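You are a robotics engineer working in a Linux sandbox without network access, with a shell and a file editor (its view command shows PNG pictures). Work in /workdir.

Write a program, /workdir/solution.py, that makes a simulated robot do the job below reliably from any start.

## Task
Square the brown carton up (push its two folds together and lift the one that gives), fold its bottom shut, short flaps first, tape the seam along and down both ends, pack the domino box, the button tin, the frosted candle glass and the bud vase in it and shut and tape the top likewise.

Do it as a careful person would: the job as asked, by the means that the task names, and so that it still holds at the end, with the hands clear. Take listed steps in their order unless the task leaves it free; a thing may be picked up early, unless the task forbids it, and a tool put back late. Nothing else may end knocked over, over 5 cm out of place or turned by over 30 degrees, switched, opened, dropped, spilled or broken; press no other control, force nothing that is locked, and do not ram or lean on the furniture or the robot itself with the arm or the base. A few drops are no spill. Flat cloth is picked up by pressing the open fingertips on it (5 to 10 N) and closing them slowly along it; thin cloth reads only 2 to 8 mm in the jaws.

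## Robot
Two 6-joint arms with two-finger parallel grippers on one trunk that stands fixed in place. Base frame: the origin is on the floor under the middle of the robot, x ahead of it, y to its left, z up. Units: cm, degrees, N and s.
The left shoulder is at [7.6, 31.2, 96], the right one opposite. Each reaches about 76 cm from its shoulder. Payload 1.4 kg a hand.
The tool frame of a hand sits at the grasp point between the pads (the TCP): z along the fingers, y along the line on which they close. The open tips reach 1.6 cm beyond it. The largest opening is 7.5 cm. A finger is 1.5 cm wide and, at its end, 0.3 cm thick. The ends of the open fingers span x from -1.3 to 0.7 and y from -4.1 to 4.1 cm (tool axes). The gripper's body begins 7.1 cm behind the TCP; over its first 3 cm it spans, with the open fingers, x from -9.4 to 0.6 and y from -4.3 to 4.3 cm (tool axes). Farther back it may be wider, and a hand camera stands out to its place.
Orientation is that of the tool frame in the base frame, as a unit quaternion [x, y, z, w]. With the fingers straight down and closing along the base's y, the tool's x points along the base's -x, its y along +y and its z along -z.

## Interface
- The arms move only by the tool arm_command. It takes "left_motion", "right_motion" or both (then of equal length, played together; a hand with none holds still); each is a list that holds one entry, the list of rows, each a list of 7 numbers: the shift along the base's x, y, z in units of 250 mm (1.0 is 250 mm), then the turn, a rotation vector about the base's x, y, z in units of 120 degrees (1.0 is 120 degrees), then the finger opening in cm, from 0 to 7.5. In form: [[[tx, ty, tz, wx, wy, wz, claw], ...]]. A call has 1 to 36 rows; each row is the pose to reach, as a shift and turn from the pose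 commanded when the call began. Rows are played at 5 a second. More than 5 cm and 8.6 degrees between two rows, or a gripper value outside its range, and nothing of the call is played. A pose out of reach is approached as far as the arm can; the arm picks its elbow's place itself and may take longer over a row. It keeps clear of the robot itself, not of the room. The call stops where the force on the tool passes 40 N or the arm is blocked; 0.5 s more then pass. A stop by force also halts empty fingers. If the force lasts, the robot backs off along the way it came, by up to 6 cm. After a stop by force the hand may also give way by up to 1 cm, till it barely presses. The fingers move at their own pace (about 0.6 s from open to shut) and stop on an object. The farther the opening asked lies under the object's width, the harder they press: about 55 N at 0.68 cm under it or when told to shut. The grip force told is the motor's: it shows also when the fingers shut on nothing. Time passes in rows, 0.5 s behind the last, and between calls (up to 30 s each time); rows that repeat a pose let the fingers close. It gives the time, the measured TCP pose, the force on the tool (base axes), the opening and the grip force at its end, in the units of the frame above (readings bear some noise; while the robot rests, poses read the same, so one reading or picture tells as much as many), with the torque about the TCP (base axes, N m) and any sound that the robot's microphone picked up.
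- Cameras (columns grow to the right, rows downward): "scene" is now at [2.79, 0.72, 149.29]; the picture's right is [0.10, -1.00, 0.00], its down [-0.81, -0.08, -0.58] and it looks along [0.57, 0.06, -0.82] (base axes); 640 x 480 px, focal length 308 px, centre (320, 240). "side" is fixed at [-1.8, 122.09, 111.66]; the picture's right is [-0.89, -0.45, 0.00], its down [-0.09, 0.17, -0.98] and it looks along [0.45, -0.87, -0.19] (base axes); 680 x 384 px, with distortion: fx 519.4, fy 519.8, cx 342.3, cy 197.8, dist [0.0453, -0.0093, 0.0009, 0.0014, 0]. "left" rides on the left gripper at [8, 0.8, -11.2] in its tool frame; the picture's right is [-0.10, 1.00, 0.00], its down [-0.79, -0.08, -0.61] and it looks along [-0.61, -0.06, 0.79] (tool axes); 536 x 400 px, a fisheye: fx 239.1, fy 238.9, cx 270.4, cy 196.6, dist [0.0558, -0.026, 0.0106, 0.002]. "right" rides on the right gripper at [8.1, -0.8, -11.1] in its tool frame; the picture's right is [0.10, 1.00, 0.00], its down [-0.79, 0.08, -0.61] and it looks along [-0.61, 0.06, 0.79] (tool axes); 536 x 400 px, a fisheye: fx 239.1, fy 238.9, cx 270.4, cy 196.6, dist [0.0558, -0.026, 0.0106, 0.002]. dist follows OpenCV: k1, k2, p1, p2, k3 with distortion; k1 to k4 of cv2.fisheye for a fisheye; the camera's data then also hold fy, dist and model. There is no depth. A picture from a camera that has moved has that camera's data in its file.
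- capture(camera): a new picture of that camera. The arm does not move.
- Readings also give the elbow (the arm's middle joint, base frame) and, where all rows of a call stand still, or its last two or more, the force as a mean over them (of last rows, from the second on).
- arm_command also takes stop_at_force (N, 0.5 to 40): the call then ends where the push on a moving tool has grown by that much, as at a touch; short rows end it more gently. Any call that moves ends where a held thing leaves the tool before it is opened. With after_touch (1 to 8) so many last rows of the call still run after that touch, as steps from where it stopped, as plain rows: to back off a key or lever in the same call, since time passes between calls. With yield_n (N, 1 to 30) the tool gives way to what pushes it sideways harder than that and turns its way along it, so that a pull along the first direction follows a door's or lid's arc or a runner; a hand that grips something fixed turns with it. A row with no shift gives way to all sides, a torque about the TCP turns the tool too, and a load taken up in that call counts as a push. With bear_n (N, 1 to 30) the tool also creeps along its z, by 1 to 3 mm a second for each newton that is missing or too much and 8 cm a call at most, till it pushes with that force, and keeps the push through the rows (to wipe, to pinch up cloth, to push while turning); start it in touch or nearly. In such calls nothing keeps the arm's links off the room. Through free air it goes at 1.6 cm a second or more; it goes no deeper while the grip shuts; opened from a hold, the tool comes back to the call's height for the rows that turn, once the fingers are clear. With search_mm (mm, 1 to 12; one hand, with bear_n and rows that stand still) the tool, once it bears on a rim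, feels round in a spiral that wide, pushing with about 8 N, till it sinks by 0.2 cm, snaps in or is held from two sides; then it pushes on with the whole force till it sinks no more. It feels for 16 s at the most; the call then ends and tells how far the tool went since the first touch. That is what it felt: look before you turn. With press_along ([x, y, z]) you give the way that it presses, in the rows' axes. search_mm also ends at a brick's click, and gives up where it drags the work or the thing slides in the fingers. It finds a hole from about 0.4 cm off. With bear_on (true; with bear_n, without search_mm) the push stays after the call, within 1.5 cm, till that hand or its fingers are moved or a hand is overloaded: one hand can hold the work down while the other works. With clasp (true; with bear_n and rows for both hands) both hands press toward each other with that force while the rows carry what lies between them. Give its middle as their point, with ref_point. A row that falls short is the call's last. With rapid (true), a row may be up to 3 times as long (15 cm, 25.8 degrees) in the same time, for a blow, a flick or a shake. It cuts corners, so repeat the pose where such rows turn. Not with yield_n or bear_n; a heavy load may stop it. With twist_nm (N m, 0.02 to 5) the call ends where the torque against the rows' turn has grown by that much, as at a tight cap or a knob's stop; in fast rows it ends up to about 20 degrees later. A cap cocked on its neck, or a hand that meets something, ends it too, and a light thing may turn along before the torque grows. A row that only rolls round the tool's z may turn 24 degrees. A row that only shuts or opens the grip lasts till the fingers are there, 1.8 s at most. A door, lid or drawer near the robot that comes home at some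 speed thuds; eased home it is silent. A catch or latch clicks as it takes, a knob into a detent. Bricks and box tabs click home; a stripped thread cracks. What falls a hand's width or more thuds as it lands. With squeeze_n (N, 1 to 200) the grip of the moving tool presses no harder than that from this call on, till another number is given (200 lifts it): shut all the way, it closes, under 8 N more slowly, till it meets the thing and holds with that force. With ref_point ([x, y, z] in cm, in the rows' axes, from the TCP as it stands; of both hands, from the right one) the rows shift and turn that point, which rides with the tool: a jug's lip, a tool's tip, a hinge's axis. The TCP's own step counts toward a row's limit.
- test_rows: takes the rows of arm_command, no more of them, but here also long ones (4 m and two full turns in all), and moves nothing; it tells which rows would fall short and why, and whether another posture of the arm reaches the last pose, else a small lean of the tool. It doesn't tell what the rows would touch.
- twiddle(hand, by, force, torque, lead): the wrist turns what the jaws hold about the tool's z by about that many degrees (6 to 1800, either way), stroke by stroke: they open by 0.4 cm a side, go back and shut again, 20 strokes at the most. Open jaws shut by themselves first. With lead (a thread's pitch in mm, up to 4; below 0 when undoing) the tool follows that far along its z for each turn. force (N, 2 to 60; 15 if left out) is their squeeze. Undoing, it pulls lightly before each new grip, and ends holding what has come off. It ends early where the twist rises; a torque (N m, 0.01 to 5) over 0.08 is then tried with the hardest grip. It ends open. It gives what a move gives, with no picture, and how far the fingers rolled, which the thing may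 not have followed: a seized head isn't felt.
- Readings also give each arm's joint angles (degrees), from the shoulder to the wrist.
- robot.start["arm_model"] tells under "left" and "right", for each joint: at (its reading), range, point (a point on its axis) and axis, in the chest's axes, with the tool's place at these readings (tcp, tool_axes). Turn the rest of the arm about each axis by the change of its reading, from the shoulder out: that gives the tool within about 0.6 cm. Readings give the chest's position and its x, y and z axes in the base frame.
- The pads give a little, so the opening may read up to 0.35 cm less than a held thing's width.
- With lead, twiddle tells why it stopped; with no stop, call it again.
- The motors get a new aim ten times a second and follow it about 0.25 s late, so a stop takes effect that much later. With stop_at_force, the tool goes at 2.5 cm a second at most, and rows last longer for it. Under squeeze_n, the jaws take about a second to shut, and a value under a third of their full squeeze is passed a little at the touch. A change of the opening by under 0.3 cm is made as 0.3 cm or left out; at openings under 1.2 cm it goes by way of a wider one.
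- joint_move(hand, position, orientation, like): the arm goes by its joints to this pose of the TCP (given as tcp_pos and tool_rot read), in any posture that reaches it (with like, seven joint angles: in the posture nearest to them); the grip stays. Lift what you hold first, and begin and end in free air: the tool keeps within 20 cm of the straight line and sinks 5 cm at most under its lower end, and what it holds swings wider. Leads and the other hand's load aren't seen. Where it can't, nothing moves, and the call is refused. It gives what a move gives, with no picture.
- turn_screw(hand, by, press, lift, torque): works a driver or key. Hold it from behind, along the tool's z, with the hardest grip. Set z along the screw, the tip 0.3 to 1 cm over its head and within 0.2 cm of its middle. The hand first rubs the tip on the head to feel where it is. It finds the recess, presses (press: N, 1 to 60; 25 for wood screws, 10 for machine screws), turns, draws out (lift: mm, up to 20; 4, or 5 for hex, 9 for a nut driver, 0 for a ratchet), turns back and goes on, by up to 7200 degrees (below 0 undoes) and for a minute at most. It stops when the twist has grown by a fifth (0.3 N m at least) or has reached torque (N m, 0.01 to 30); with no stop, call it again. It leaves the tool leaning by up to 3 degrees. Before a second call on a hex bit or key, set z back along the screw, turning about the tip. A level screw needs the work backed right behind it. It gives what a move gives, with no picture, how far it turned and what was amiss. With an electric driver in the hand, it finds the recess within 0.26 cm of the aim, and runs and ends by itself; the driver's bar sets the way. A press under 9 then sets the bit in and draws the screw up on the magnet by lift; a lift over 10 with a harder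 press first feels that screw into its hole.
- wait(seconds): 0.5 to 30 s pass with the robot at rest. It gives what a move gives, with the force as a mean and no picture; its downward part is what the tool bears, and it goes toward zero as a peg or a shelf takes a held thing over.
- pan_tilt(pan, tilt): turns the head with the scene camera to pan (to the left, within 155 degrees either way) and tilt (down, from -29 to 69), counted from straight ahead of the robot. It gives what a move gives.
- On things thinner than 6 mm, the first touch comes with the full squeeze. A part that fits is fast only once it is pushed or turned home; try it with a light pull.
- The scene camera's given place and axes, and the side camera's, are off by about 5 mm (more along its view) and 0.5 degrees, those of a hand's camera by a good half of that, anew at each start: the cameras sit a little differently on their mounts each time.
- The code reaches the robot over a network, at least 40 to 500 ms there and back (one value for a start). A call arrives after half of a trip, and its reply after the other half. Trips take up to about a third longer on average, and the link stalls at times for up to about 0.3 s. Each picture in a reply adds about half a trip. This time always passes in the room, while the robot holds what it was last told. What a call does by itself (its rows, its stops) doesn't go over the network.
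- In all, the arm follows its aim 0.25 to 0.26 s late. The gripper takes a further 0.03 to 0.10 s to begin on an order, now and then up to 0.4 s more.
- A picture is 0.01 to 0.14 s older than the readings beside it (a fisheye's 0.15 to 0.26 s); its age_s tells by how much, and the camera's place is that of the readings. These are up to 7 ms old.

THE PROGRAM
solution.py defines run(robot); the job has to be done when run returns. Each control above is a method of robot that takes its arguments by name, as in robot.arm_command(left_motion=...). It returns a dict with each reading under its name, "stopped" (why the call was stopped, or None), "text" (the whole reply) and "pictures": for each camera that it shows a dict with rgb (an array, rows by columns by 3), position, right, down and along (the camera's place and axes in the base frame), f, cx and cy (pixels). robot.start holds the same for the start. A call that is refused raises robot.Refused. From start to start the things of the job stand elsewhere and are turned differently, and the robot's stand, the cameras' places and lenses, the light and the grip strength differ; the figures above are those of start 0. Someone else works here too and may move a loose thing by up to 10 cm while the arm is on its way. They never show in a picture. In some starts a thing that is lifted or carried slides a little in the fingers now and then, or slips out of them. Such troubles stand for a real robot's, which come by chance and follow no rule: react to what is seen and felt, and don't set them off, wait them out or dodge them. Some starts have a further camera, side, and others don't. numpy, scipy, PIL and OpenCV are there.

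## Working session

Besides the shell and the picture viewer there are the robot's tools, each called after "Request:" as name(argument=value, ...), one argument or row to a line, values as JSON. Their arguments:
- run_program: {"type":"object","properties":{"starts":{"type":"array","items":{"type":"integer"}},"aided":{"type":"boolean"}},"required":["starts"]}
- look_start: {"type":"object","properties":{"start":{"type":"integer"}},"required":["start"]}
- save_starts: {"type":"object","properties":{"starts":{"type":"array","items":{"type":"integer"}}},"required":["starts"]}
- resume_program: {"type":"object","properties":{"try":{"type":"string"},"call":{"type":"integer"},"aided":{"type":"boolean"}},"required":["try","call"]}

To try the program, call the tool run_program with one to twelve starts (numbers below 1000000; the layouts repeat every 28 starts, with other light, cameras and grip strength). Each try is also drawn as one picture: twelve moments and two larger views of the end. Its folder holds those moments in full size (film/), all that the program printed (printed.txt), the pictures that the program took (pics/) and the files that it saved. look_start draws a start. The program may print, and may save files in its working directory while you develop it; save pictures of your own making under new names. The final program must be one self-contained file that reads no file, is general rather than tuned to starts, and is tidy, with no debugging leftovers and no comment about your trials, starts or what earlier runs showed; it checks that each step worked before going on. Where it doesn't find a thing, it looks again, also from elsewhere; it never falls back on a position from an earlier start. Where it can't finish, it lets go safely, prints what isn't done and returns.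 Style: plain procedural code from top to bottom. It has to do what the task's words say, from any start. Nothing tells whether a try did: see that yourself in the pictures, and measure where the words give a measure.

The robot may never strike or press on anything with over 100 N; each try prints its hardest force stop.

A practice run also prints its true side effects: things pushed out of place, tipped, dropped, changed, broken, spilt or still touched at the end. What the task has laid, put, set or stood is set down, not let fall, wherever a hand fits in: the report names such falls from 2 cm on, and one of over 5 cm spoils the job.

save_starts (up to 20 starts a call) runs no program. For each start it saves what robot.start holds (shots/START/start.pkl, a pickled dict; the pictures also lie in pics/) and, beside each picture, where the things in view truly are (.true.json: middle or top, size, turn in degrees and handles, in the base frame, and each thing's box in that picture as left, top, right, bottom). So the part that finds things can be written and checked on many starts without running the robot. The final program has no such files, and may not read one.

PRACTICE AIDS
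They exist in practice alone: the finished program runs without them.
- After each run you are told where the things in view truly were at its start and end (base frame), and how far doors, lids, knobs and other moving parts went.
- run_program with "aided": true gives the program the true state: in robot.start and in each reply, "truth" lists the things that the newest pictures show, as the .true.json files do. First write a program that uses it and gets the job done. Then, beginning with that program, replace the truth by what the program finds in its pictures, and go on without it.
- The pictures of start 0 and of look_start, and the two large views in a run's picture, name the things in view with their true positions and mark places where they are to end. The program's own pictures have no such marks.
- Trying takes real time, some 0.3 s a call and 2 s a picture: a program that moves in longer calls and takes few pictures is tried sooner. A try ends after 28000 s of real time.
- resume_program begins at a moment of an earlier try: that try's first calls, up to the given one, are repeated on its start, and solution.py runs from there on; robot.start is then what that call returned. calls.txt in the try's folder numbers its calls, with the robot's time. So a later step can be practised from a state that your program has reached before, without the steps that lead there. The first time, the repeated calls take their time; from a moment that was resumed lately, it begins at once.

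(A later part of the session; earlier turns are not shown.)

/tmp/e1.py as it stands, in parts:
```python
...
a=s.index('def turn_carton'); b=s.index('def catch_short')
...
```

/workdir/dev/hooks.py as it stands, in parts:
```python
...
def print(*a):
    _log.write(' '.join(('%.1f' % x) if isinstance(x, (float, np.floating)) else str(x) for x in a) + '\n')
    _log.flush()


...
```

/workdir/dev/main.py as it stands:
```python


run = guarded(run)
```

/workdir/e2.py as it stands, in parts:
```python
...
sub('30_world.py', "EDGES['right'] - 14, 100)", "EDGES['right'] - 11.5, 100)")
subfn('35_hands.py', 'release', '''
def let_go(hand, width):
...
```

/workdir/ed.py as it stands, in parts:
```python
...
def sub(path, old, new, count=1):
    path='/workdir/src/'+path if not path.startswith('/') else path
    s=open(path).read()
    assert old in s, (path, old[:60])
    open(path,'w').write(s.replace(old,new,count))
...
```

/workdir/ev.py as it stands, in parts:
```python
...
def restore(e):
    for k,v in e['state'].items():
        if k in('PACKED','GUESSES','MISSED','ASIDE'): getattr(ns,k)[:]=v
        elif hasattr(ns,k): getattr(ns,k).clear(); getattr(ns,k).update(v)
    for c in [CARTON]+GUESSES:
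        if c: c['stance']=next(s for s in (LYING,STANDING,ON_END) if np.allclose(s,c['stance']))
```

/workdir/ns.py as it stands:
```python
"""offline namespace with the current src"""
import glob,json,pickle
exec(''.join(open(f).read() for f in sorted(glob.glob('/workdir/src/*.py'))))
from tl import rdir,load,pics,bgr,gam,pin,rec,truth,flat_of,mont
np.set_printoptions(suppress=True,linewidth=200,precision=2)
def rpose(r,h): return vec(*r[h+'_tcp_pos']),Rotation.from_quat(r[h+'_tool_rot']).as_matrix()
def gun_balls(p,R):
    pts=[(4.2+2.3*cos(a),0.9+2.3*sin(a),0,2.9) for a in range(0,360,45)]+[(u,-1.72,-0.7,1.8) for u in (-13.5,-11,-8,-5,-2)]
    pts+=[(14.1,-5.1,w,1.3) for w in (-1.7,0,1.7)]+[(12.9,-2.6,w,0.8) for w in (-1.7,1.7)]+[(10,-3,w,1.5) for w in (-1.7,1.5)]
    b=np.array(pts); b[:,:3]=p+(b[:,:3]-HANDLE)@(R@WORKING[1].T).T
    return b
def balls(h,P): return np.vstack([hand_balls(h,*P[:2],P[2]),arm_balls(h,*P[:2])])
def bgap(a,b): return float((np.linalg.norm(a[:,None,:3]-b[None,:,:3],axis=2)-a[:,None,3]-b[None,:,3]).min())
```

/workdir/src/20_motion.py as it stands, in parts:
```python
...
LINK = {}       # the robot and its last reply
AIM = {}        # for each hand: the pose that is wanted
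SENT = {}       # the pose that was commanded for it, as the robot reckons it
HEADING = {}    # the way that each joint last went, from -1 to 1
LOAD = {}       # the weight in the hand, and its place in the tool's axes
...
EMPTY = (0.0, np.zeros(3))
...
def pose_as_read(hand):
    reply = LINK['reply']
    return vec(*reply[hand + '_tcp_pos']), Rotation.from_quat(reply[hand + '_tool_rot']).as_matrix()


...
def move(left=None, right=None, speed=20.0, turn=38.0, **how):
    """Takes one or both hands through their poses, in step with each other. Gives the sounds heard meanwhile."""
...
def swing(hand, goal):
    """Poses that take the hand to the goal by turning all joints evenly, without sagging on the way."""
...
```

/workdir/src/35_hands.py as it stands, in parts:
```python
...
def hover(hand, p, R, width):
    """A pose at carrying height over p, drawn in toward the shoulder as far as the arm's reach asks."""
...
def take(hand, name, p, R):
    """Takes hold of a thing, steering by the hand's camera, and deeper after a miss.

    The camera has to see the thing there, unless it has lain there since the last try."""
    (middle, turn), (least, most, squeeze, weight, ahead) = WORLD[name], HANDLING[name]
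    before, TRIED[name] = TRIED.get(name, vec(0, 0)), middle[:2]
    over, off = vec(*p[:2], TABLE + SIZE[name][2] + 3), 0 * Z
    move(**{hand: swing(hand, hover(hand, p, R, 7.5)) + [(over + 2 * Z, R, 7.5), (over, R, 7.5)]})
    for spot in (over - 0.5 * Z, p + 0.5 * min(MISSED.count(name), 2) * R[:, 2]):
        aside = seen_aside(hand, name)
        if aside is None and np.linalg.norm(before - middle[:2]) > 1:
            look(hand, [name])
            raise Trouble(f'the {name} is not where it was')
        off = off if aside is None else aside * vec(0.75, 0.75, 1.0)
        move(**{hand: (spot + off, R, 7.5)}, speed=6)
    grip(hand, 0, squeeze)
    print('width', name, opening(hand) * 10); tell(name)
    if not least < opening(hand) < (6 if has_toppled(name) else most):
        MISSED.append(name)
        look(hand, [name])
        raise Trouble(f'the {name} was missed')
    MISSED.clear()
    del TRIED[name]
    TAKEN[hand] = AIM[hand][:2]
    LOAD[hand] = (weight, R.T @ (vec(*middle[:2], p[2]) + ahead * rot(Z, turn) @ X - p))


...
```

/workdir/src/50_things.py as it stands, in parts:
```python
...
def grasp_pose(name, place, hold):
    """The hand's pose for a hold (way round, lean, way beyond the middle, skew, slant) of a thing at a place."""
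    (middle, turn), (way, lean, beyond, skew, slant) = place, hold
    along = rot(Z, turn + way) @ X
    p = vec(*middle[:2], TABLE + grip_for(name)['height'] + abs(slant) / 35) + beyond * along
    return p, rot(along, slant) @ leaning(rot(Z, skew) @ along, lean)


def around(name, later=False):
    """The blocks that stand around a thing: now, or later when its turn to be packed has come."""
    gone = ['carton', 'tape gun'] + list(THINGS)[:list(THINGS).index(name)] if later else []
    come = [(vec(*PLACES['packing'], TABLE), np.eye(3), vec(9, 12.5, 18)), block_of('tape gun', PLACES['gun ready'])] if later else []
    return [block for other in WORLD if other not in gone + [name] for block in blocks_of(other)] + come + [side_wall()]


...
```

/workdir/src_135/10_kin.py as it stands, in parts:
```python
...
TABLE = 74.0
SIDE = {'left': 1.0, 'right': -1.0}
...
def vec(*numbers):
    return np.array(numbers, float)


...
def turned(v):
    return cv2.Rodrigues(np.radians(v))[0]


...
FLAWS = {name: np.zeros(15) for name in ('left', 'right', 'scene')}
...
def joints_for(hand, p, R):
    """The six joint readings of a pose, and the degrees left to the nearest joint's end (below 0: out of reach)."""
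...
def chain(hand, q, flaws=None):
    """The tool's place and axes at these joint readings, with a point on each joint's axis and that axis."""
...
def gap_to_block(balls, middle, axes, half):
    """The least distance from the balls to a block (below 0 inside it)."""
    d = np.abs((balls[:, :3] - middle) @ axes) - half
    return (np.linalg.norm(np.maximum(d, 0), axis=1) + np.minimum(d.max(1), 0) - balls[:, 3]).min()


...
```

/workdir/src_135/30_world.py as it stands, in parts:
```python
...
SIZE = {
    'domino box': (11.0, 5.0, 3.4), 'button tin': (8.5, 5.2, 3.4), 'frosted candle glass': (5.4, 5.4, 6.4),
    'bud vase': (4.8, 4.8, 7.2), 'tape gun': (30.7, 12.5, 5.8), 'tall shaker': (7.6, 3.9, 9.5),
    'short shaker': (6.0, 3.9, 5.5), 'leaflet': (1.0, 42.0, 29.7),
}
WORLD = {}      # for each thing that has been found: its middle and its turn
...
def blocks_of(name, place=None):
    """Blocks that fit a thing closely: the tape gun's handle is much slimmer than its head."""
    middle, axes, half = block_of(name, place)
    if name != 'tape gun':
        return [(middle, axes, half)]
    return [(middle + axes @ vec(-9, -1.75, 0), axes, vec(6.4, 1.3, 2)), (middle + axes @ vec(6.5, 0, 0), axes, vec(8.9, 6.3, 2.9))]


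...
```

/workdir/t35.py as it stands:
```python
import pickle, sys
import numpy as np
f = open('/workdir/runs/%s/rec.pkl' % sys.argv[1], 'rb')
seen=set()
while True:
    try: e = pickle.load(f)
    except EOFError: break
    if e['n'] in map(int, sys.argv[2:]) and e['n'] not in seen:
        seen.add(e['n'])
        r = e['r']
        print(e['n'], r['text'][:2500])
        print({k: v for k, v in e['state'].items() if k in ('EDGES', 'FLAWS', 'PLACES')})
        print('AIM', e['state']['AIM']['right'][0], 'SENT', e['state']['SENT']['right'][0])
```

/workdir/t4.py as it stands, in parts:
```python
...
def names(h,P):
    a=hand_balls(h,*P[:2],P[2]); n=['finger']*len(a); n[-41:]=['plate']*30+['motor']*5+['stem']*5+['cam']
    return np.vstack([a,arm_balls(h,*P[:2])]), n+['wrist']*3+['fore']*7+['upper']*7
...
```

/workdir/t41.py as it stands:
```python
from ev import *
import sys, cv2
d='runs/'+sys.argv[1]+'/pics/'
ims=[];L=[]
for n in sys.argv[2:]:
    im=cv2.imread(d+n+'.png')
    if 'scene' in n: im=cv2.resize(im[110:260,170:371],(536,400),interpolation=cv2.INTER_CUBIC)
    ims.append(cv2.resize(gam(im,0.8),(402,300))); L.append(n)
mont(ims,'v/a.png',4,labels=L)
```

```bash
cd /workdir && cat runs/135_start214/printed.txt; ls runs/135_start214/pics | grep png | sed -n '1,200p' | tr '\n' ' ' | cut -c1-2500; sed -n 160,185p runs/135_start214/calls.txt; ./py t41.py 135_start214 167_scene 173_scene 176_left
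```

```text
Trouble: the frosted candle glass is not where it was
Trouble: stopped in row 22 (left hand): the force on the tool passed its limit at 40 N (the readings are from after the stop); the commanded pose is now the measured one
Trouble: stopped in row 4 (left hand): the held thing left the tool; the commanded pose is now the measured one
The carton is packed and taped shut.
000_left.png 000_right.png 000_scene.png 000_side.png 003_scene.png 004_scene.png 005_scene.png 009_left.png 012_left.png 016_left.png 020_left.png 024_left.png 028_left.png 032_left.png 036_left.png 041_right.png 045_right.png 048_right.png 052_right.png 056_right.png 060_right.png 064_right.png 068_right.png 070_scene.png 071_scene.png 072_scene.png 075_right.png 079_right.png 092_scene.png 093_scene.png 094_scene.png 098_right.png 101_right.png 117_scene.png 118_scene.png 122_right.png 124_right.png 128_scene.png 129_scene.png 132_right.png 136_right.png 151_scene.png 152_scene.png 153_scene.png 166_scene.png 167_scene.png 173_scene.png 176_left.png 179_left.png 194_scene.png 195_scene.png 196_scene.png 197_scene.png 198_scene.png 199_scene.png 200_scene.png 201_scene.png 212_scene.png 255_scene.png 256_scene.png 273_scene.png 282_scene.png 283_scene.png 291_scene.png 309_scene.png 326_scene.png 327_scene.png 328_scene.png 331_right.png 334_right.png 345_scene.png 346_scene.png 349_right.png 352_right.png 357_scene.png 364_scene.png 414_scene.png 415_scene.png 418_right.png 421_scene.png 428_scene.png 442_scene.png 453_scene.png 454_scene.png 455_scene.png 458_left.png 461_left.png 473_scene.png 474_scene.png 475_scene.png 478_left.png 481_left.png 493_scene.png 494_scene.png 495_scene.png 498_right.png 501_right.png 513_scene.png 514_scene.png 515_scene.png 518_right.png 521_right.png 533_scene.png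 534_scene.png 549_scene.png 564_scene.png 578_scene.png 579_scene.png 587_scene.png 602_scene.png 619_scene.png 620_scene.png 621_scene.png 624_right.png 627_right.png 632_scene.png 639_scene.png 691_scene.png 692_scene.png 695_right.png 698_scene.png 701_right.png 704_right.png 715_scene.png 
160 322.2 s arm_command
161 323.6 s arm_command
162 324.8 s arm_command
163 327.4 s arm_command
164 330.2 s arm_command
165 330.5 s capture
166 331.2 s capture
167 331.9 s capture
168 332.6 s capture
169 333.4 s capture
170 333.9 s capture
171 334.6 s capture
172 335.1 s capture
173 338.8 s arm_command
174 340.4 s arm_command
175 342.2 s arm_command
176 344.7 s arm_command
177 348.3 s arm_command
178 351.6 s arm_command
179 354.4 s arm_command
180 357.2 s arm_command
181 359.9 s arm_command
182 360.2 s capture
183 365.0 s arm_command
184 368.6 s arm_command
185 371.1 s arm_command
```

View /workdir/v/a.png

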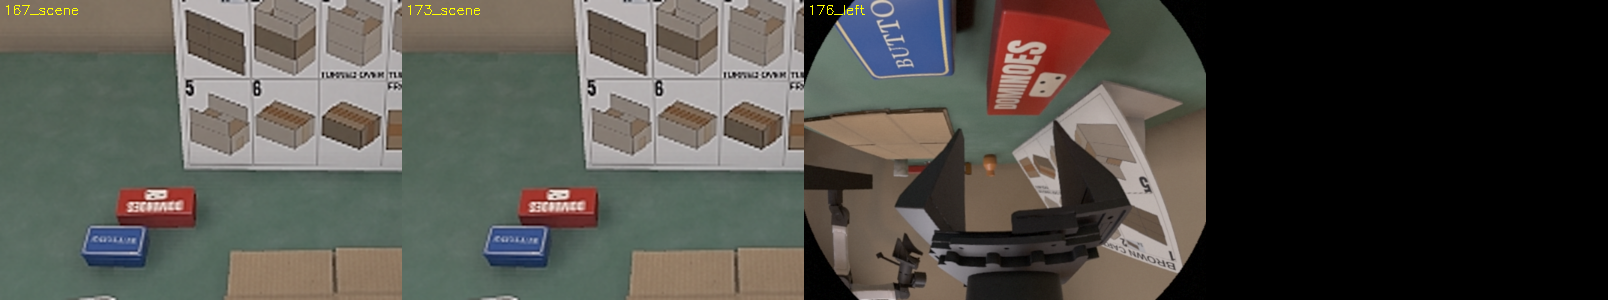

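```bash
cd /workdir && grep -n -A14 'prepare domino' runs/136_start214/log.txt | cut -c1-220 | head -40; sed -n 136,160p runs/135_start214/calls.txt | tr '\n' ';'
```

```text
176:MARK 7 prepare domino box 130 t=247
177-#131 capture scene
178-    look box [0.0, -0.2] 0; tin [0.4, -0.2] 2; vase [-0.4, -0.1]; glass [-0.3, -0.1]; tall [0.3, -0.1] -4; short [0.3, -0.0] -2; gun [-0.4, 0.2] 1
179-plan domino box ('left', (180, 42, 3.5, 12, 0), (array([61., 44.]), np.float64(-165.71890426402916)))
180-#132 t=256 | L [65.8 18.  82.8] e[ 1.6 -0.1  2.4] r[-0. -4.  0.] F[-0. -1. -4.] g7.50  
181-#133 wait 
182-#134 capture left
183-hand sees domino box 7.6 [ 1.9 -0.4  0. ] -0.8 [1.6 0.3 0.5]
184-#135 t=259 | L [65.8 18.2 79.6] e[ 0.3 -0.1 -0.9] r[-0. -0.  0.] F[-1.  1.  2.] g7.50  
185-#136 wait 
186-#137 capture left
187-hand sees domino box 8.2 [1.4 0.  0. ] -0.8 [1.3 0.3 0.2]
188-#138 t=262 | L [65.  18.3 76.5] e[-0.3 -0.  -0.1] r[0. 0. 0.] F[-0.  0.  0.] g7.50  
189-#139 t=265 | L [64.5 18.3 75.7] e[-0.7 -0.  -0.9] r[ 0.  2. -0.] F[0. 1. 1.] g4.98  
190-width domino box 49.8
--
202:MARK 7 prepare domino box 149 t=287
203-#150 capture scene
204-    look box [0.4, -0.0] 0; tin [0.2, -0.1] 1; vase [-0.4, -0.1]; glass [-0.4, -0.1]; tall [0.3, -0.1] -4; short [0.3, -0.0] -2; gun [-0.5, 0.2] 1
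205-MARK 8 prepare button tin 150 t=287
206-#151 capture scene
207-    look box [0.4, -0.0] -0; tin [0.2, -0.1] 2; vase [-0.4, -0.1]; glass [-0.3, -0.1]; tall [0.3, -0.1] -4; short [0.3, -0.0] -1; gun [-0.4, 0.2] 1
208-MARK 9 prepare bud vase 151 t=287
209-#152 capture scene
210-    look box [0.3, -0.0] -0; tin [0.2, -0.1] 2; vase [-0.4, -0.1]; glass [-0.3, -0.1]; tall [0.3, -0.1] -4; short [0.3, -0.0] -2; gun [-0.5, 0.3] 1
211-MARK 10 prepare frosted candle glass 152 t=287
212-#153 capture scene
213-    look box [0.4, -0.0] 0; tin [0.2, -0.1] 2; vase [-0.4, -0.1]; glass [-0.3, -0.1]; tall [0.3, -0.1] -4; short [0.3, -0.0] -2; gun [-0.4, 0.2] 1
214-MARK 11 make_room  153 t=287
215-#154 capture scene
216-    see 11664/0.98 (1) [44.6 -8.  74.3] turn -1.5 shear -88.7 flaps [0.0, 0.0, 0.0, 0.0] ERR [-0.1 -0.2 -0.3] -0.6 max 0.5
136 263.9 s arm_command;137 264.9 s arm_command;138 267.5 s arm_command;139 271.1 s arm_command;140 271.4 s capture;141 272.1 s capture;142 280.9 s arm_command;143 285.8 s arm_command;144 289.0 s arm_command;145 290.0 s joint_move;146 290.3 s capture;147 299.1 s arm_command;148 300.4 s wait;149 300.7 s capture;150 301.9 s arm_command;151 303.1 s wait;152 303.6 s capture;153 305.4 s arm_command;154 307.6 s arm_command;155 309.5 s arm_command;156 312.1 s arm_command;157 317.8 s arm_command;158 319.2 s arm_command;159 321.2 s arm_command;160 322.2 s arm_command;
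```

```bash
cd /workdir && python t35.py 136_start214 132 133 | grep -E 'left_(joint|force|tcp)' ; cat > t45.py <<'E'
from ev import *
run='136_start214'
R={e['n']:e for e in rec(run)}
restore(R[132]); e=R[131]
ns.AIM.update(e['aim'])
ns.LINK['reply']=e['r']
for h in SIDE:
    ns.HEADING[h]=np.zeros(6); ns.LOAD[h]=EMPTY; ns.SENT[h]=pose_as_read(h)
name='domino box'
p,Rr=grasp_pose(name,WORLD[name],(180,42,3.5,12,0))
B=around(name); names=[o for o in WORLD if o!=name for b in blocks_of(o)]+['wall']
print(WORLD,FLAWS['left'])
def fake(name,**a):
    rows=a['left_motion'][0]; P,Q=ns.SENT['left']
    keep=FLAWS['left'].copy()
    for i,r in enumerate(rows):
        FLAWS['left'][:]=0
        pp,RR=P+25*vec(*r[:3]),turned(120*vec(*r[3:6]))@Q
        q,m=joints_for('left',pp,RR)
        FLAWS['left'][:]=keep
        pp,RR=chain('left',q)[:2]
        bl=balls('left',(pp,RR,7.5)); g=[gap_to_block(bl,*b) for b in B]
        print(i+1,pp.round(1),q.round(),round(m,1),round(min(g),1),names[int(np.argmin(g))])
    print()
    return dict(stopped=None,text='')
ns.call=fake
over=vec(*p[:2],TABLE+SIZE[name][2]+3)
move(left=swing('left',hover('left',p,Rr,7.5))+[(over+2*Z,Rr,7.5),(over,Rr,7.5)])
E
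./py t45.py
```

```text
left_tcp_pos: [65.67, 17.77, 83.7]
left_force: [-4.9, 0.6, 3.9]
left_joint angles: [4.8, 73.3, 0.0, 26.7, 54.7, 51.8, -63.6]
left_tcp_pos: [63.72, 17.92, 80.89]
left_force: [-8.1, 0.2, 0.1]
left_joint angles: [4.8, 74.7, 0.0, 28.7, 57.0, 51.8, -63.6]
{'leaflet': (array([73.67, -2.7 ]), np.float64(1.5)), 'carton': (array([44.62, -8.  , 74.34]), np.float64(-0.75)), 'tape gun': (array([ 44.33, -45.22]), np.float64(5.75)), 'tall shaker': (array([41.8, 25.9]), np.float64(95.25)), 'short shaker': (array([37.8, 40. ]), np.float64(76.5)), 'bud vase': (array([ 66.5, -29.4]), 0), 'button tin': (array([57.3, 26.4]), np.float64(91.5)), 'domino box': (array([64.1, 21.6]), np.float64(92.25)), 'frosted candle glass': (array([ 64.4, -17.8]), 0)} [-0.08  0.11 -0.27  4.59 -1.13 -1.32  1.77  0.24 -0.52 -0.02  0.09  0.21  0.09 -0.23 -0.15]
1 [ 32.9  41.5 106.3] [-27.  -5.  89.  73.  79. -30.] 15.2 23.8 tall shaker
2 [ 34.9  40.8 106.4] [-25.  -2.  86.  73.  77. -32.] 15.3 23.2 tall shaker
3 [ 36.4  39.9 106.3] [-23.   1.  83.  74.  75. -35.] 13.9 22.8 tall shaker
4 [ 38.8  39.  106.2] [-20.   4.  80.  73.  73. -38.] 15.4 22.2 tall shaker
5 [ 40.8  37.9 106.1] [-18.   8.  77.  73.  71. -40.] 15.4 21.7 tall shaker
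6 [ 42.1  36.6 105.8] [-16.  11.  74.  74.  69. -43.] 13.6 21.3 tall shaker
7 [ 44.4  35.2 105.5] [-14.  14.  71.  73.  67. -45.] 15.5 20.8 tall shaker
8 [ 46.2  33.7 105.1] [-12.  17.  68.  72.  65. -48.] 15.5 20.3 tall shaker
9 [ 47.2  32.  104.6] [-10.  21.  64.  75.  63. -51.] 13.3 19.9 tall shaker
10 [ 49.3  30.2 104.1] [ -7.  24.  62.  72.  61. -53.] 15.6 19.5 tall shaker
11 [ 50.8  28.3 103.5] [ -5.  27.  59.  72.  59. -56.] 15.6 19.1 tall shaker
12 [ 51.3  26.3 102.8] [ -3.  31.  55.  75.  57. -59.] 12.8 18.5 tall shaker
13 [ 53.2  24.1 102.2] [ -1.  34.  53.  72.  55. -61.] 15.7 18.2 tall shaker
14 [ 54.2  21.9 101.5] [  1.  37.  50.  72.  53. -64.] 15.8 17.9 tall shaker
15 [ 54.3  19.7 100.5] [  4.  41.  46.  75.  51. -66.] 12.7 17.4 tall shaker
16 [56.3 19.4 96.7] [  4.  44.  50.  67.  51. -65.] 20.5 15.2 tall shaker
17 [57.8 19.1 93.5] [  4.  48.  50.  63.  51. -64.] 25.0 14.0 tall shaker
18 [59.9 18.8 91.1] [  4.  53.  47.  60.  51. -64.] 23.1 13.2 button tin
19 [61.5 18.5 87.9] [  5.  58.  43.  57.  52. -64.] 19.4 10.5 button tin
20 [63.1 18.2 84.7] [  5.  66.  36.  57.  52. -63.] 12.6 8.1 button tin
21 [64.7 18.  81.5] [  5.  72.  32.  53.  53. -63.] 8.6 5.7 button tin
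22 [63.7 18.  79.3] [  5.  76.  28.  57.  52. -63.] 4.6 3.6 button tin
```

```bash
cd /workdir && cat > e_tmp.py <<'E'
from ed import *
sub('35_hands.py','''[(over + 2 * Z, R, 7.5), (over, R, 7.5)]})''','''[(over + up * Z, R, 7.5) for up in (2.5, 0.9, 0)]}, speed=15)''')
E
python e_tmp.py; ./py dryjob.py 2 7 2>&1 | tail -8; python build.py dev/main.py
```

```text
2 (15, 0) ok 12s drag se:domi se:butt se:bud  se:fros | tall shak/square_up@1001 1.3, carton/taped@1367 0.1
7 (15, -10) ok 35s se:fros drag se:domi draw:butt se:butt se:bud  | carton/taped@1367 0.1
```

Request:
run_program(
  starts=[223,215,214,242,243,251,76,279],
  aided=true,
)

```text
start 223: the program ran to its end; ended at 1218 s after 706 calls; force stops 0; side effects: none; picture: runs/137_start223/film.png
truly, at the start (base frame, cm): brown carton middle [44.4, 3.3, 74.2], turned -58.0 degrees; domino box middle [73.3, 36.3, 75.7], turned 21.0 degrees; brown carton inside top [40.6, 1.0, 81.8], turned -58.0 degrees; button tin middle [66.5, 18.6, 75.7], turned 119.0 degrees; frosted candle glass middle [69.2, -3.7, 77.2], turned 108.0 degrees; bud vase middle [57.2, -27.2, 77.6], turned -42.0 degrees; short shaker middle [37.5, 40.0, 76.7], turned -101.0 degrees; tall shaker middle [41.5, 26.0, 78.7], turned -81.0 degrees; red tape gun middle [49.9, -40.8, 76.9], turned 6.0 degrees; brown carton right bottom flap middle [46.9, -16.9, 74.4], turned to -0.0 degrees (shut 90.0, open 0.0); brown carton back bottom flap middle [44.7, -14.1, 75.1], turned to 0.0 degrees (shut 90.0, open 0.0)
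truly, at the end (base frame, cm): brown carton middle [42.0, -5.2, 79.2], turned 168.0 degrees; domino box middle [46.3, 6.0, 76.3], turned -12.0 degrees; button tin middle [44.5, -1.0, 76.3], turned 168.0 degrees; frosted candle glass middle [35.4, 0.0, 77.9], turned -137.0 degrees; bud vase middle [35.9, 8.4, 78.3], turned 56.0 degrees; short shaker middle [37.5, 40.0, 76.7], turned -101.0 degrees; tall shaker middle [41.5, 26.0, 78.7], turned -81.0 degrees; red tape gun middle [50.3, -41.2, 76.9], turned 8.0 degrees; brown carton back top flap middle [44.0, 6.1, 84.3], turned to 90.3 degrees (shut 90.0, open 0.0); brown carton back wall middle [44.8, 9.9, 79.2], turned to 91.2 degrees (shut 90.0, open 0.0); brown carton right top flap middle [36.2, 3.9, 83.9], turned to 90.0 degrees (shut 90.0, open 0.0)
truly, parts that move: brown carton right bottom flap turns from 90 (shut) to 0 (open) degrees: -0 at the start, -0 to 163.2 on the way, 89.8 at the end; brown carton back bottom flap turns from 90 (shut) to 0 (open) degrees: 0 at the start, -11.7 to 90.3 on the way, 90 at the end; brown carton left top flap turns from 90 (shut) to 0 (open) degrees: 0 at the start, -5.7 to 138.6 on the way, 90 at the end; brown carton left wall turns from 90 (shut) to 0 (open) degrees: 2 at the start, 2 to 127.5 on the way, 88.8 at the end; brown carton front top flap turns from 90 (shut) to 0 (open) degrees: 0 at the start, -6.9 to 90.3 on the way, 90.3 at the end; brown carton left bottom flap turns from 90 (shut) to 0 (open) degrees: 0 at the start, 0 to 170.5 on the way, 89.7 at the end; brown carton front bottom flap turns from 90 (shut) to 0 (open) degrees: 0 at the start, -4.9 to 90.4 on the way, 90 at the end; brown carton back top flap turns from 90 (shut) to 0 (open) degrees: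 0 at the start, -1.3 to 90.3 on the way, 90.3 at the end
pack t=742: stopped in row 1 (left hand): the held thing left the tool; the comman

start 215: the program ran to its end; ended at 1167 s after 623 calls; force stops 0; side effects: none; picture: runs/137_start215/film.png
truly, at the start (base frame, cm): brown carton middle [49.5, -4.5, 74.2], turned -90.0 degrees; domino box middle [53.4, 31.6, 75.7], turned -55.0 degrees; brown carton inside top [45.0, -4.5, 81.8], turned -90.0 degrees; button tin middle [66.3, 23.3, 75.7], turned 60.0 degrees; frosted candle glass middle [68.0, -36.0, 77.2], turned 98.0 degrees; bud vase middle [66.4, -12.7, 77.6], turned -132.0 degrees; brown carton back bottom flap middle [40.6, -19.5, 75.1], turned to 0.0 degrees (shut 90.0, open 0.0); short shaker middle [42.5, 30.0, 76.7], turned -101.0 degrees; brown carton front bottom flap middle [40.6, -4.5, 74.2], turned to 0.0 degrees (shut 90.0, open 0.0); brown carton back wall middle [49.5, -19.5, 75.1], turned to 178.0 degrees (shut 90.0, open 0.0); brown carton left bottom flap middle [41.0, -1.0, 74.8], turned to 0.0 degrees (shut 90.0, open 0.0); brown carton left wall middle [49.5, -1.0, 74.8], turned to 2.0 degrees (shut 90.0, open 0.0); brown carton back top flap middle [58.4, -19.5, 75.1], turned to 0.0 degrees (shut 90.0, open 0.0); tall shaker middle [46.5, 16.0, 78.7], turned -81.0 degrees; brown carton front top flap middle [58.4, -4.5, 74.2], turned to 0.0 degrees (shut 90.0, open 0.0); brown carton left top flap middle [58.0, -1.0, 74.8], turned to 0.0 degrees (shut 90.0, open 0.0)
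truly, at the end (base frame, cm): brown carton middle [46.2, -10.7, 79.2], turned 169.0 degrees; domino box middle [50.2, 0.6, 76.3], turned -7.0 degrees; brown carton inside top [47.7, -3.1, 74.8], turned 169.0 degrees; button tin middle [48.6, -6.0, 76.3], turned -6.0 degrees; frosted candle glass middle [39.5, -4.8, 77.9], turned -106.0 degrees; bud vase middle [40.0, 2.9, 78.3], turned -12.0 degrees; short shaker middle [42.5, 30.0, 76.7], turned -101.0 degrees; tall shaker middle [46.2, 16.7, 78.7], turned -83.0 degrees; red tape gun middle [55.6, -50.9, 76.9], turned 8.0 degrees; brown carton front top flap middle [47.0, -6.9, 84.3], turned to 90.3 degrees (shut 90.0, open 0.0)
truly, parts that move: brown carton back bottom flap turns from 90 (shut) to 0 (open) degrees: 0 at the start, -8.4 to 90.4 on the way, 90 at the end; brown carton front bottom flap turns from 90 (shut) to 0 (open) degrees: 0 at the start, -7 to 90.3 on the way, 90 at the end; brown carton back wall turns from 90 (shut) to 0 (open) degrees: 178 at the start, 51.8 to 178 on the way, 91.5 at the end; brown carton left bottom flap turns from 90 (shut) to 0 (open) degrees: 0 at the start, 0 to 169.8 on the way, 89.7 at the end; brown carton left wall turns from 90 (shut) to 0 (open) degrees: 2 at the start, 2 to 128.2 on the way, 88.5 at the end; brown carton back top flap turns from 90 (shut) to 0 (open) degrees: 0 at the start, -0.9 to 90.3 on the way, 90.3 at the end; brown carton front top flap turns from 90 (shut) to 0 (open) degrees: 0 at the start, -12.9 to 90.3 on the way, 90.3 at the end; brown carton left top flap turns from 90 (shut) to 0 (open) degrees: 0 at the start, -5.5 to 137.6 on the way, 90 at the end
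seal t=568: stopped in row 2 (right hand): the arm was blocked; the commanded pose

start 214: the program ran to its end; ended at 1375 s after 679 calls; force stops 1, the hardest at 40 N; side effects: none; picture: runs/137_start214/film.png
truly, at the start (base frame, cm): brown carton middle [44.5, 5.5, 74.2], turned -90.0 degrees; domino box middle [64.1, 21.8, 75.7], turned 92.0 degrees; brown carton inside top [40.0, 5.5, 81.8], turned -90.0 degrees; button tin middle [56.9, 26.6, 75.7], turned 89.0 degrees; frosted candle glass middle [38.8, -24.4, 77.2], turned -18.0 degrees; bud vase middle [61.8, -2.9, 77.6], turned -26.0 degrees; brown carton back bottom flap middle [35.6, -9.5, 75.1], turned to 0.0 degrees (shut 90.0, open 0.0); short shaker middle [37.5, 40.0, 76.7], turned -101.0 degrees; brown carton back wall middle [44.5, -9.5, 75.1], turned to 178.0 degrees (shut 90.0, open 0.0); brown carton front bottom flap middle [35.6, 5.5, 74.2], turned to 0.0 degrees (shut 90.0, open 0.0); brown carton left bottom flap middle [36.0, 9.0, 74.8], turned to 0.0 degrees (shut 90.0, open 0.0); brown carton back top flap middle [53.4, -9.5, 75.1], turned to 0.0 degrees (shut 90.0, open 0.0); brown carton left wall middle [44.5, 9.0, 74.8], turned to 2.0 degrees (shut 90.0, open 0.0); tall shaker middle [41.5, 26.0, 78.7], turned -81.0 degrees; brown carton front top flap middle [53.4, 5.5, 74.2], turned to 0.0 degrees (shut 90.0, open 0.0); brown carton left top flap middle [53.0, 9.0, 74.8], turned to 0.0 degrees (shut 90.0, open 0.0)
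truly, at the end (base frame, cm): brown carton middle [41.7, -4.9, 79.2], turned 168.0 degrees; domino box middle [46.4, 5.6, 76.3], turned 165.0 degrees; brown carton inside top [43.3, 2.6, 74.8], turned 168.0 degrees; button tin middle [44.1, -1.0, 76.3], turned 168.0 degrees; frosted candle glass middle [35.3, 1.6, 77.9], turned 18.0 degrees; bud vase middle [35.9, 9.4, 78.3], turned 87.0 degrees; short shaker middle [37.5, 40.0, 76.7], turned -101.0 degrees; tall shaker middle [41.5, 26.0, 78.7], turned -81.0 degrees; red tape gun middle [49.1, -40.3, 76.9], turned 6.0 degrees; brown carton back top flap middle [43.8, 6.5, 84.3], turned to 90.3 degrees (shut 90.0, open 0.0); brown carton right top flap middle [36.0, 4.3, 83.9], turned to 90.0 degrees (shut 90.0, open 0.0); brown carton back wall middle [44.6, 10.2, 79.2], turned to 91.4 degrees (shut 90.0, open 0.0)
truly, parts that move: brown carton back bottom flap turns from 90 (shut) to 0 (open) degrees: 0 at the start, -6.4 to 90.3 on the way, 90 at the end; brown carton back wall turns from 90 (shut) to 0 (open) degrees: 178 at the start, 53.3 to 178 on the way, 91.4 at the end; brown carton front bottom flap turns from 90 (shut) to 0 (open) degrees: 0 at the start, -5.9 to 90.3 on the way, 90 at the end; brown carton left bottom flap turns from 90 (shut) to 0 (open) degrees: 0 at the start, 0 to 167.8 on the way, 89.7 at the end; brown carton back top flap turns from 90 (shut) to 0 (open) degrees: 0 at the start, -1.3 to 90.3 on the way, 90.3 at the end; brown carton left wall turns from 90 (shut) to 0 (open) degrees: 2 at the start, 2 to 126.7 on the way, 88.6 at the end; brown carton front top flap turns from 90 (shut) to 0 (open) degrees: 0 at the start, -14.9 to 90.3 on the way, 90.3 at the end; brown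 carton left top flap turns from 90 (shut) to 0 (open) degrees: 0 at the start, -5.4 to 138.3 on the way, 90 at the end
prepare t=267: the domino box is not where it was
prepare t=292: stopped in row 2 (left hand): the force on the tool passed its limit a

start 242: the program ran to its end; ended at 1327 s after 705 calls; force stops 0; side effects: none; picture: runs/137_start242/film.png
truly, at the start (base frame, cm): brown carton middle [44.5, 5.5, 74.2], turned -90.0 degrees; domino box middle [64.1, 21.8, 75.7], turned 92.0 degrees; brown carton inside top [40.0, 5.5, 81.8], turned -90.0 degrees; button tin middle [56.9, 26.6, 75.7], turned 89.0 degrees; frosted candle glass middle [38.8, -24.4, 77.2], turned -18.0 degrees; bud vase middle [61.8, -2.9, 77.6], turned -26.0 degrees; short shaker middle [37.5, 40.0, 76.7], turned -101.0 degrees; brown carton back bottom flap middle [35.6, -9.5, 75.1], turned to 0.0 degrees (shut 90.0, open 0.0); brown carton front bottom flap middle [35.6, 5.5, 74.2], turned to 0.0 degrees (shut 90.0, open 0.0); brown carton back wall middle [44.5, -9.5, 75.1], turned to 178.0 degrees (shut 90.0, open 0.0); brown carton left bottom flap middle [36.0, 9.0, 74.8], turned to 0.0 degrees (shut 90.0, open 0.0); tall shaker middle [41.5, 26.0, 78.7], turned -81.0 degrees; brown carton left wall middle [44.5, 9.0, 74.8], turned to 2.0 degrees (shut 90.0, open 0.0); brown carton back top flap middle [53.4, -9.5, 75.1], turned to 0.0 degrees (shut 90.0, open 0.0); brown carton front top flap middle [53.4, 5.5, 74.2], turned to 0.0 degrees (shut 90.0, open 0.0); brown carton left top flap middle [53.0, 9.0, 74.8], turned to 0.0 degrees (shut 90.0, open 0.0)
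truly, at the end (base frame, cm): brown carton middle [41.4, -5.7, 79.2], turned 167.0 degrees; domino box middle [46.2, 4.9, 76.3], turned 164.0 degrees; brown carton inside top [43.2, 1.8, 74.8], turned 167.0 degrees; button tin middle [43.5, -2.0, 76.3], turned 172.0 degrees; frosted candle glass middle [35.1, 0.7, 77.9], turned 10.0 degrees; bud vase middle [35.8, 8.6, 78.3], turned 83.0 degrees; short shaker middle [37.5, 40.0, 76.7], turned -101.0 degrees; tall shaker middle [41.5, 26.0, 78.7], turned -81.0 degrees; red tape gun middle [49.3, -40.7, 76.9], turned 5.0 degrees; brown carton back top flap middle [43.7, 5.6, 84.3], turned to 90.3 degrees (shut 90.0, open 0.0); brown carton right top flap middle [35.8, 3.6, 83.9], turned to 90.0 degrees (shut 90.0, open 0.0); brown carton back wall middle [44.6, 9.4, 79.2], turned to 91.4 degrees (shut 90.0, open 0.0)
truly, parts that move: brown carton back bottom flap turns from 90 (shut) to 0 (open) degrees: 0 at the start, -6.7 to 90.3 on the way, 90 at the end; brown carton front bottom flap turns from 90 (shut) to 0 (open) degrees: 0 at the start, -5.1 to 90.4 on the way, 90 at the end; brown carton back wall turns from 90 (shut) to 0 (open) degrees: 178 at the start, 55.1 to 178 on the way, 91.4 at the end; brown carton left bottom flap turns from 90 (shut) to 0 (open) degrees: 0 at the start, 0 to 168.6 on the way, 89.7 at the end; brown carton left wall turns from 90 (shut) to 0 (open) degrees: 2 at the start, 2 to 124.9 on the way, 88.6 at the end; brown carton back top flap turns from 90 (shut) to 0 (open) degrees: 0 at the start, -1.2 to 90.3 on the way, 90.3 at the end; brown carton front top flap turns from 90 (shut) to 0 (open) degrees: 0 at the start, -14.2 to 90.3 on the way, 90.2 at the end; brown carton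 left top flap turns from 90 (shut) to 0 (open) degrees: 0 at the start, -5.7 to 137.8 on the way, 90 at the end
pack t=780: stopped in row 1 (left hand): the held thing left the tool; the comman

start 243: the program ran to its end; ended at 1181 s after 637 calls; force stops 0; side effects: none; picture: runs/137_start243/film.png
truly, at the start (base frame, cm): brown carton middle [49.5, -4.5, 74.2], turned -90.0 degrees; domino box middle [53.4, 31.6, 75.7], turned -55.0 degrees; brown carton inside top [45.0, -4.5, 81.8], turned -90.0 degrees; button tin middle [66.3, 23.3, 75.7], turned 60.0 degrees; frosted candle glass middle [68.0, -36.0, 77.2], turned 98.0 degrees; bud vase middle [66.4, -12.7, 77.6], turned -132.0 degrees; short shaker middle [42.5, 30.0, 76.7], turned -101.0 degrees; brown carton back bottom flap middle [40.6, -19.5, 75.1], turned to 0.0 degrees (shut 90.0, open 0.0); red tape gun middle [54.9, -50.8, 76.9], turned 6.0 degrees; brown carton back wall middle [49.5, -19.5, 75.1], turned to 178.0 degrees (shut 90.0, open 0.0); tall shaker middle [46.5, 16.0, 78.7], turned -81.0 degrees
truly, at the end (base frame, cm): brown carton middle [46.7, -11.4, 79.2], turned 167.0 degrees; domino box middle [51.3, -0.2, 76.3], turned -10.0 degrees; brown carton inside top [48.5, -3.9, 74.8], turned 167.0 degrees; button tin middle [49.8, -7.0, 76.3], turned -14.0 degrees; frosted candle glass middle [40.6, -5.3, 77.9], turned -104.0 degrees; bud vase middle [41.0, 2.9, 78.3], turned -26.0 degrees; short shaker middle [42.5, 30.0, 76.7], turned -101.0 degrees; red tape gun middle [54.9, -50.8, 76.9], turned 7.0 degrees; tall shaker middle [46.2, 16.3, 78.7], turned -84.0 degrees; brown carton front top flap middle [47.6, -7.7, 84.3], turned to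 90.3 degrees (shut 90.0, open 0.0)
truly, parts that move: brown carton back bottom flap turns from 90 (shut) to 0 (open) degrees: 0 at the start, -6.7 to 90.4 on the way, 90 at the end; brown carton back wall turns from 90 (shut) to 0 (open) degrees: 178 at the start, 50.9 to 178 on the way, 91.5 at the end; brown carton left bottom flap turns from 90 (shut) to 0 (open) degrees: 0 at the start, 0 to 166.7 on the way, 89.7 at the end; brown carton left wall turns from 90 (shut) to 0 (open) degrees: 2 at the start, 2 to 129.1 on the way, 88.5 at the end; brown carton front bottom flap turns from 90 (shut) to 0 (open) degrees: 0 at the start, -5.4 to 90.3 on the way, 90 at the end; brown carton left top flap turns from 90 (shut) to 0 (open) degrees: 0 at the start, -5.5 to 137.2 on the way, 90 at the end; brown carton front top flap turns from 90 (shut) to 0 (open) degrees: 0 at the start, -13.9 to 90.3 on the way, 90.3 at the end; brown carton back top flap turns from 90 (shut) to 0 (open) degrees: 0 at the start, -1 to 90.3 on the way, 90.3 at the end
prepare t=175: stopped in row 5 (left hand): the held thing left the tool; the comman
seal t=582: stopped in row 2 (right hand): the arm was blocked; the commanded pose

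start 251: the program ran to its end; ended at 1379 s after 691 calls; force stops 0; side effects: none; picture: runs/137_start251/film.png
truly, at the start (base frame, cm): brown carton middle [44.4, 3.3, 74.2], turned -58.0 degrees; domino box middle [73.3, 36.3, 75.7], turned 21.0 degrees; brown carton inside top [40.6, 1.0, 81.8], turned -58.0 degrees; button tin middle [66.5, 18.6, 75.7], turned 119.0 degrees; frosted candle glass middle [69.2, -3.7, 77.2], turned 108.0 degrees; bud vase middle [57.2, -27.2, 77.6], turned -42.0 degrees; tall shaker middle [41.5, 26.0, 78.7], turned -81.0 degrees; brown carton front bottom flap middle [36.8, -1.4, 74.2], turned to 0.0 degrees (shut 90.0, open 0.0); brown carton left bottom flap middle [35.3, 1.8, 74.8], turned to 0.0 degrees (shut 90.0, open 0.0); brown carton back bottom flap middle [44.7, -14.1, 75.1], turned to 0.0 degrees (shut 90.0, open 0.0); short shaker middle [37.5, 40.0, 76.7], turned -101.0 degrees; brown carton left wall middle [42.5, 6.3, 74.8], turned to 2.0 degrees (shut 90.0, open 0.0); brown carton left top flap middle [49.8, 10.8, 74.8], turned to 0.0 degrees (shut 90.0, open 0.0); brown carton back wall middle [52.2, -9.4, 75.1], turned to 178.0 degrees (shut 90.0, open 0.0); brown carton front top flap middle [51.9, 8.0, 74.2], turned to 0.0 degrees (shut 90.0, open 0.0); brown carton back top flap middle [59.8, -4.8, 75.1], turned to 0.0 degrees (shut 90.0, open 0.0)
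truly, at the end (base frame, cm): brown carton middle [41.8, -5.8, 79.2], turned 167.0 degrees; domino box middle [46.6, 4.8, 76.3], turned -14.0 degrees; brown carton inside top [43.5, 1.7, 74.8], turned 167.0 degrees; button tin middle [43.8, -1.8, 76.3], turned 170.0 degrees; frosted candle glass middle [35.3, 0.3, 77.9], turned -144.0 degrees; bud vase middle [36.2, 8.3, 78.3], turned 58.0 degrees; short shaker middle [37.5, 40.0, 76.7], turned -101.0 degrees; tall shaker middle [41.5, 26.0, 78.7], turned -81.0 degrees; red tape gun middle [49.9, -41.0, 76.9], turned 7.0 degrees; brown carton back top flap middle [44.0, 5.6, 84.3], turned to 90.3 degrees (shut 90.0, open 0.0); brown carton back wall middle [44.8, 9.3, 79.2], turned to 91.5 degrees (shut 90.0, open 0.0); brown carton right top flap middle [36.2, 3.4, 83.9], turned to 90.0 degrees (shut 90.0, open 0.0)
truly, parts that move: brown carton front bottom flap turns from 90 (shut) to 0 (open) degrees: 0 at the start, -4.2 to 90.3 on the way, 90 at the end; brown carton left bottom flap turns from 90 (shut) to 0 (open) degrees: 0 at the start, 0 to 170.6 on the way, 89.7 at the end; brown carton back bottom flap turns from 90 (shut) to 0 (open) degrees: 0 at the start, -10.8 to 90.3 on the way, 90 at the end; brown carton left wall turns from 90 (shut) to 0 (open) degrees: 2 at the start, 2 to 130.2 on the way, 88.5 at the end; brown carton left top flap turns from 90 (shut) to 0 (open) degrees: 0 at the start, -5.7 to 138.2 on the way, 90 at the end; brown carton back wall turns from 90 (shut) to 0 (open) degrees: 178 at the start, 49.8 to 178 on the way, 91.5 at the end; brown carton front top flap turns from 90 (shut) to 0 (open) degrees: 0 at the start, -10.4 to 90.3 on the way, 90.3 at the end; brown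 carton back top flap turns from 90 (shut) to 0 (open) degrees: 0 at the start, -1.2 to 90.3 on the way, 90.3 at the end
make_room t=157: the bud vase is not where it was

start 76: the program ran to its end; ended at 1281 s after 668 calls; force stops 0; side effects: none; picture: runs/137_start76/film.png
truly, at the start (base frame, cm): brown carton middle [48.6, -13.8, 74.2], turned -81.0 degrees; domino box middle [56.6, 27.9, 75.7], turned -8.0 degrees; brown carton inside top [44.2, -14.5, 81.8], turned -81.0 degrees; button tin middle [58.5, 14.8, 75.7], turned -2.0 degrees; frosted candle glass middle [64.7, 5.1, 77.2], turned -133.0 degrees; bud vase middle [69.9, -25.3, 77.6], turned -152.0 degrees; brown carton left bottom flap middle [39.6, -11.7, 74.8], turned to 0.0 degrees (shut 90.0, open 0.0); short shaker middle [42.5, 30.0, 76.7], turned -101.0 degrees; brown carton front bottom flap middle [39.8, -15.2, 74.2], turned to 0.0 degrees (shut 90.0, open 0.0); brown carton back bottom flap middle [42.2, -30.0, 75.1], turned to 0.0 degrees (shut 90.0, open 0.0); brown carton left wall middle [48.0, -10.3, 74.8], turned to 2.0 degrees (shut 90.0, open 0.0); brown carton back wall middle [51.0, -28.6, 75.1], turned to 178.0 degrees (shut 90.0, open 0.0); brown carton left top flap middle [56.4, -9.0, 74.8], turned to 0.0 degrees (shut 90.0, open 0.0); tall shaker middle [46.5, 16.0, 78.7], turned -81.0 degrees; brown carton front top flap middle [57.3, -12.4, 74.2], turned to 0.0 degrees (shut 90.0, open 0.0); brown carton back top flap middle [59.7, -27.2, 75.1], turned to 0.0 degrees (shut 90.0, open 0.0)
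truly, at the end (base frame, cm): brown carton middle [44.8, -10.5, 79.2], turned 167.0 degrees; domino box middle [49.1, 0.6, 76.3], turned -9.0 degrees; brown carton inside top [46.5, -3.0, 74.8], turned 167.0 degrees; button tin middle [46.9, -5.6, 76.3], turned -9.0 degrees; frosted candle glass middle [38.5, -4.1, 77.9], turned 43.0 degrees; bud vase middle [39.2, 3.7, 78.3], turned 12.0 degrees; short shaker middle [42.5, 30.0, 76.7], turned -101.0 degrees; tall shaker middle [46.1, 16.9, 78.7], turned -83.0 degrees; red tape gun middle [56.0, -50.7, 76.9], turned 4.0 degrees; brown carton front top flap middle [45.6, -6.8, 84.3], turned to 90.3 degrees (shut 90.0, open 0.0)
truly, parts that move: brown carton left bottom flap turns from 90 (shut) to 0 (open) degrees: 0 at the start, 0 to 171.1 on the way, 89.7 at the end; brown carton front bottom flap turns from 90 (shut) to 0 (open) degrees: 0 at the start, -6.9 to 90.3 on the way, 90 at the end; brown carton back bottom flap turns from 90 (shut) to 0 (open) degrees: 0 at the start, -6.1 to 90.4 on the way, 90 at the end; brown carton left wall turns from 90 (shut) to 0 (open) degrees: 2 at the start, 2 to 126.5 on the way, 88.5 at the end; brown carton back wall turns from 90 (shut) to 0 (open) degrees: 178 at the start, 53.5 to 178 on the way, 91.5 at the end; brown carton left top flap turns from 90 (shut) to 0 (open) degrees: 0 at the start, -5.6 to 138.6 on the way, 90 at the end; brown carton front top flap turns from 90 (shut) to 0 (open) degrees: 0 at the start, -18 to 90.3 on the way, 90.3 at the end; brown carton back top flap turns from 90 (shut) to 0 (open) degrees: 0 at the start, -0.8 to 90.3 on the way, 90.3 at the end

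start 279: the program ran to its end; ended at 1028 s after 524 calls; force stops 0; side effects: none; picture: runs/137_start279/film.png
truly, at the start (base frame, cm): brown carton middle [44.4, 3.3, 74.2], turned -58.0 degrees; domino box middle [73.3, 36.3, 75.7], turned 21.0 degrees; brown carton inside top [40.6, 1.0, 81.8], turned -58.0 degrees; button tin middle [66.5, 18.6, 75.7], turned 119.0 degrees; frosted candle glass middle [69.2, -3.7, 77.2], turned 108.0 degrees; bud vase middle [57.2, -27.2, 77.6], turned -42.0 degrees; tall shaker middle [41.5, 26.0, 78.7], turned -81.0 degrees; brown carton front bottom flap middle [36.8, -1.4, 74.2], turned to 0.0 degrees (shut 90.0, open 0.0); brown carton back bottom flap middle [44.7, -14.1, 75.1], turned to 0.0 degrees (shut 90.0, open 0.0); brown carton left bottom flap middle [35.3, 1.8, 74.8], turned to 0.0 degrees (shut 90.0, open 0.0); brown carton left wall middle [42.5, 6.3, 74.8], turned to 2.0 degrees (shut 90.0, open 0.0); brown carton back wall middle [52.2, -9.4, 75.1], turned to 178.0 degrees (shut 90.0, open 0.0); brown carton left top flap middle [49.8, 10.8, 74.8], turned to 0.0 degrees (shut 90.0, open 0.0); brown carton front top flap middle [51.9, 8.0, 74.2], turned to 0.0 degrees (shut 90.0, open 0.0); short shaker middle [37.5, 40.0, 76.7], turned -101.0 degrees; brown carton back top flap middle [59.8, -4.8, 75.1], turned to 0.0 degrees (shut 90.0, open 0.0)
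truly, at the end (base frame, cm): brown carton middle [41.9, -13.8, 89.5], turned 86.0 degrees; domino box middle [62.2, 36.3, 75.7], turned 7.0 degrees; brown carton inside top [37.4, -13.5, 81.9], turned 86.0 degrees; button tin middle [57.4, 48.0, 75.7], turned -161.0 degrees; frosted candle glass middle [68.0, -16.2, 77.2], turned 105.0 degrees; bud vase middle [68.2, -33.4, 77.6], turned 7.0 degrees; short shaker middle [37.5, 40.0, 76.7], turned -101.0 degrees; brown carton left wall middle [41.2, -24.8, 81.8], turned to 88.3 degrees (shut 90.0, open 0.0); brown carton left bottom flap middle [36.7, -20.7, 82.0], turned to 89.8 degrees (shut 90.0, open 0.0); tall shaker middle [41.5, 26.0, 78.7], turned -81.0 degrees; brown carton left top flap middle [49.7, -25.4, 81.8], turned to -1.3 degrees (shut 90.0, open 0.0); brown carton front bottom flap middle [36.8, -13.5, 85.7], turned to 90.1 degrees (shut 90.0, open 0.0); red tape gun middle [49.8, -40.8, 76.9], turned 7.0 degrees; brown carton front top flap middle [50.8, -14.4, 89.5], turned to 0.3 degrees (shut 90.0, open 0.0); brown carton back bottom flap middle [36.9, -13.1, 78.0], turned to 90.1 degrees (shut 90.0, open 0.0); brown carton right bottom flap middle [37.7, -6.0, 81.8], turned to 89.8 degrees (shut 90.0, open 0.0)
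truly, parts that move: brown carton front bottom flap turns from 90 (shut) to 0 (open) degrees: 0 at the start, -5.7 to 90.3 on the way, 90.1 at the end; brown carton back bottom flap turns from 90 (shut) to 0 (open) degrees: 0 at the start, -8.5 to 90.3 on the way, 90.1 at the end; brown carton left bottom flap turns from 90 (shut) to 0 (open) degrees: 0 at the start, 0 to 170.3 on the way, 89.8 at the end; brown carton left wall turns from 90 (shut) to 0 (open) degrees: 2 at the start, 2 to 126.7 on the way, 88.3 at the end; brown carton back wall turns from 90 (shut) to 0 (open) degrees: 178 at the start, 53.3 to 178 on the way, 91.7 at the end; brown carton left top flap turns from 90 (shut) to 0 (open) degrees: 0 at the start, -5.5 to 1.2 on the way, -1.3 at the end; brown carton front top flap turns from 90 (shut) to 0 (open) degrees: 0 at the start, -0.9 to 3.8 on the way, 0.3 at the end; brown carton back top flap turns from 90 (shut) to 0 (open) degrees: 0 at the start, -0.1 to 3 on the way, 0.5 at the end
make_room t=146: the bud vase is not where it was
pack t=838: the domino box does not go down to the bottom of the carton
pack t=869: a flap was missed
pack t=887: a flap was missed
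pack t=905: a flap was missed
pack t=923: a flap was missed
pack t=941: a flap was missed
pack t=959: a flap was missed
pack t=977: a flap was missed
pack t=996: a flap was missed
GAVE UP pack
```

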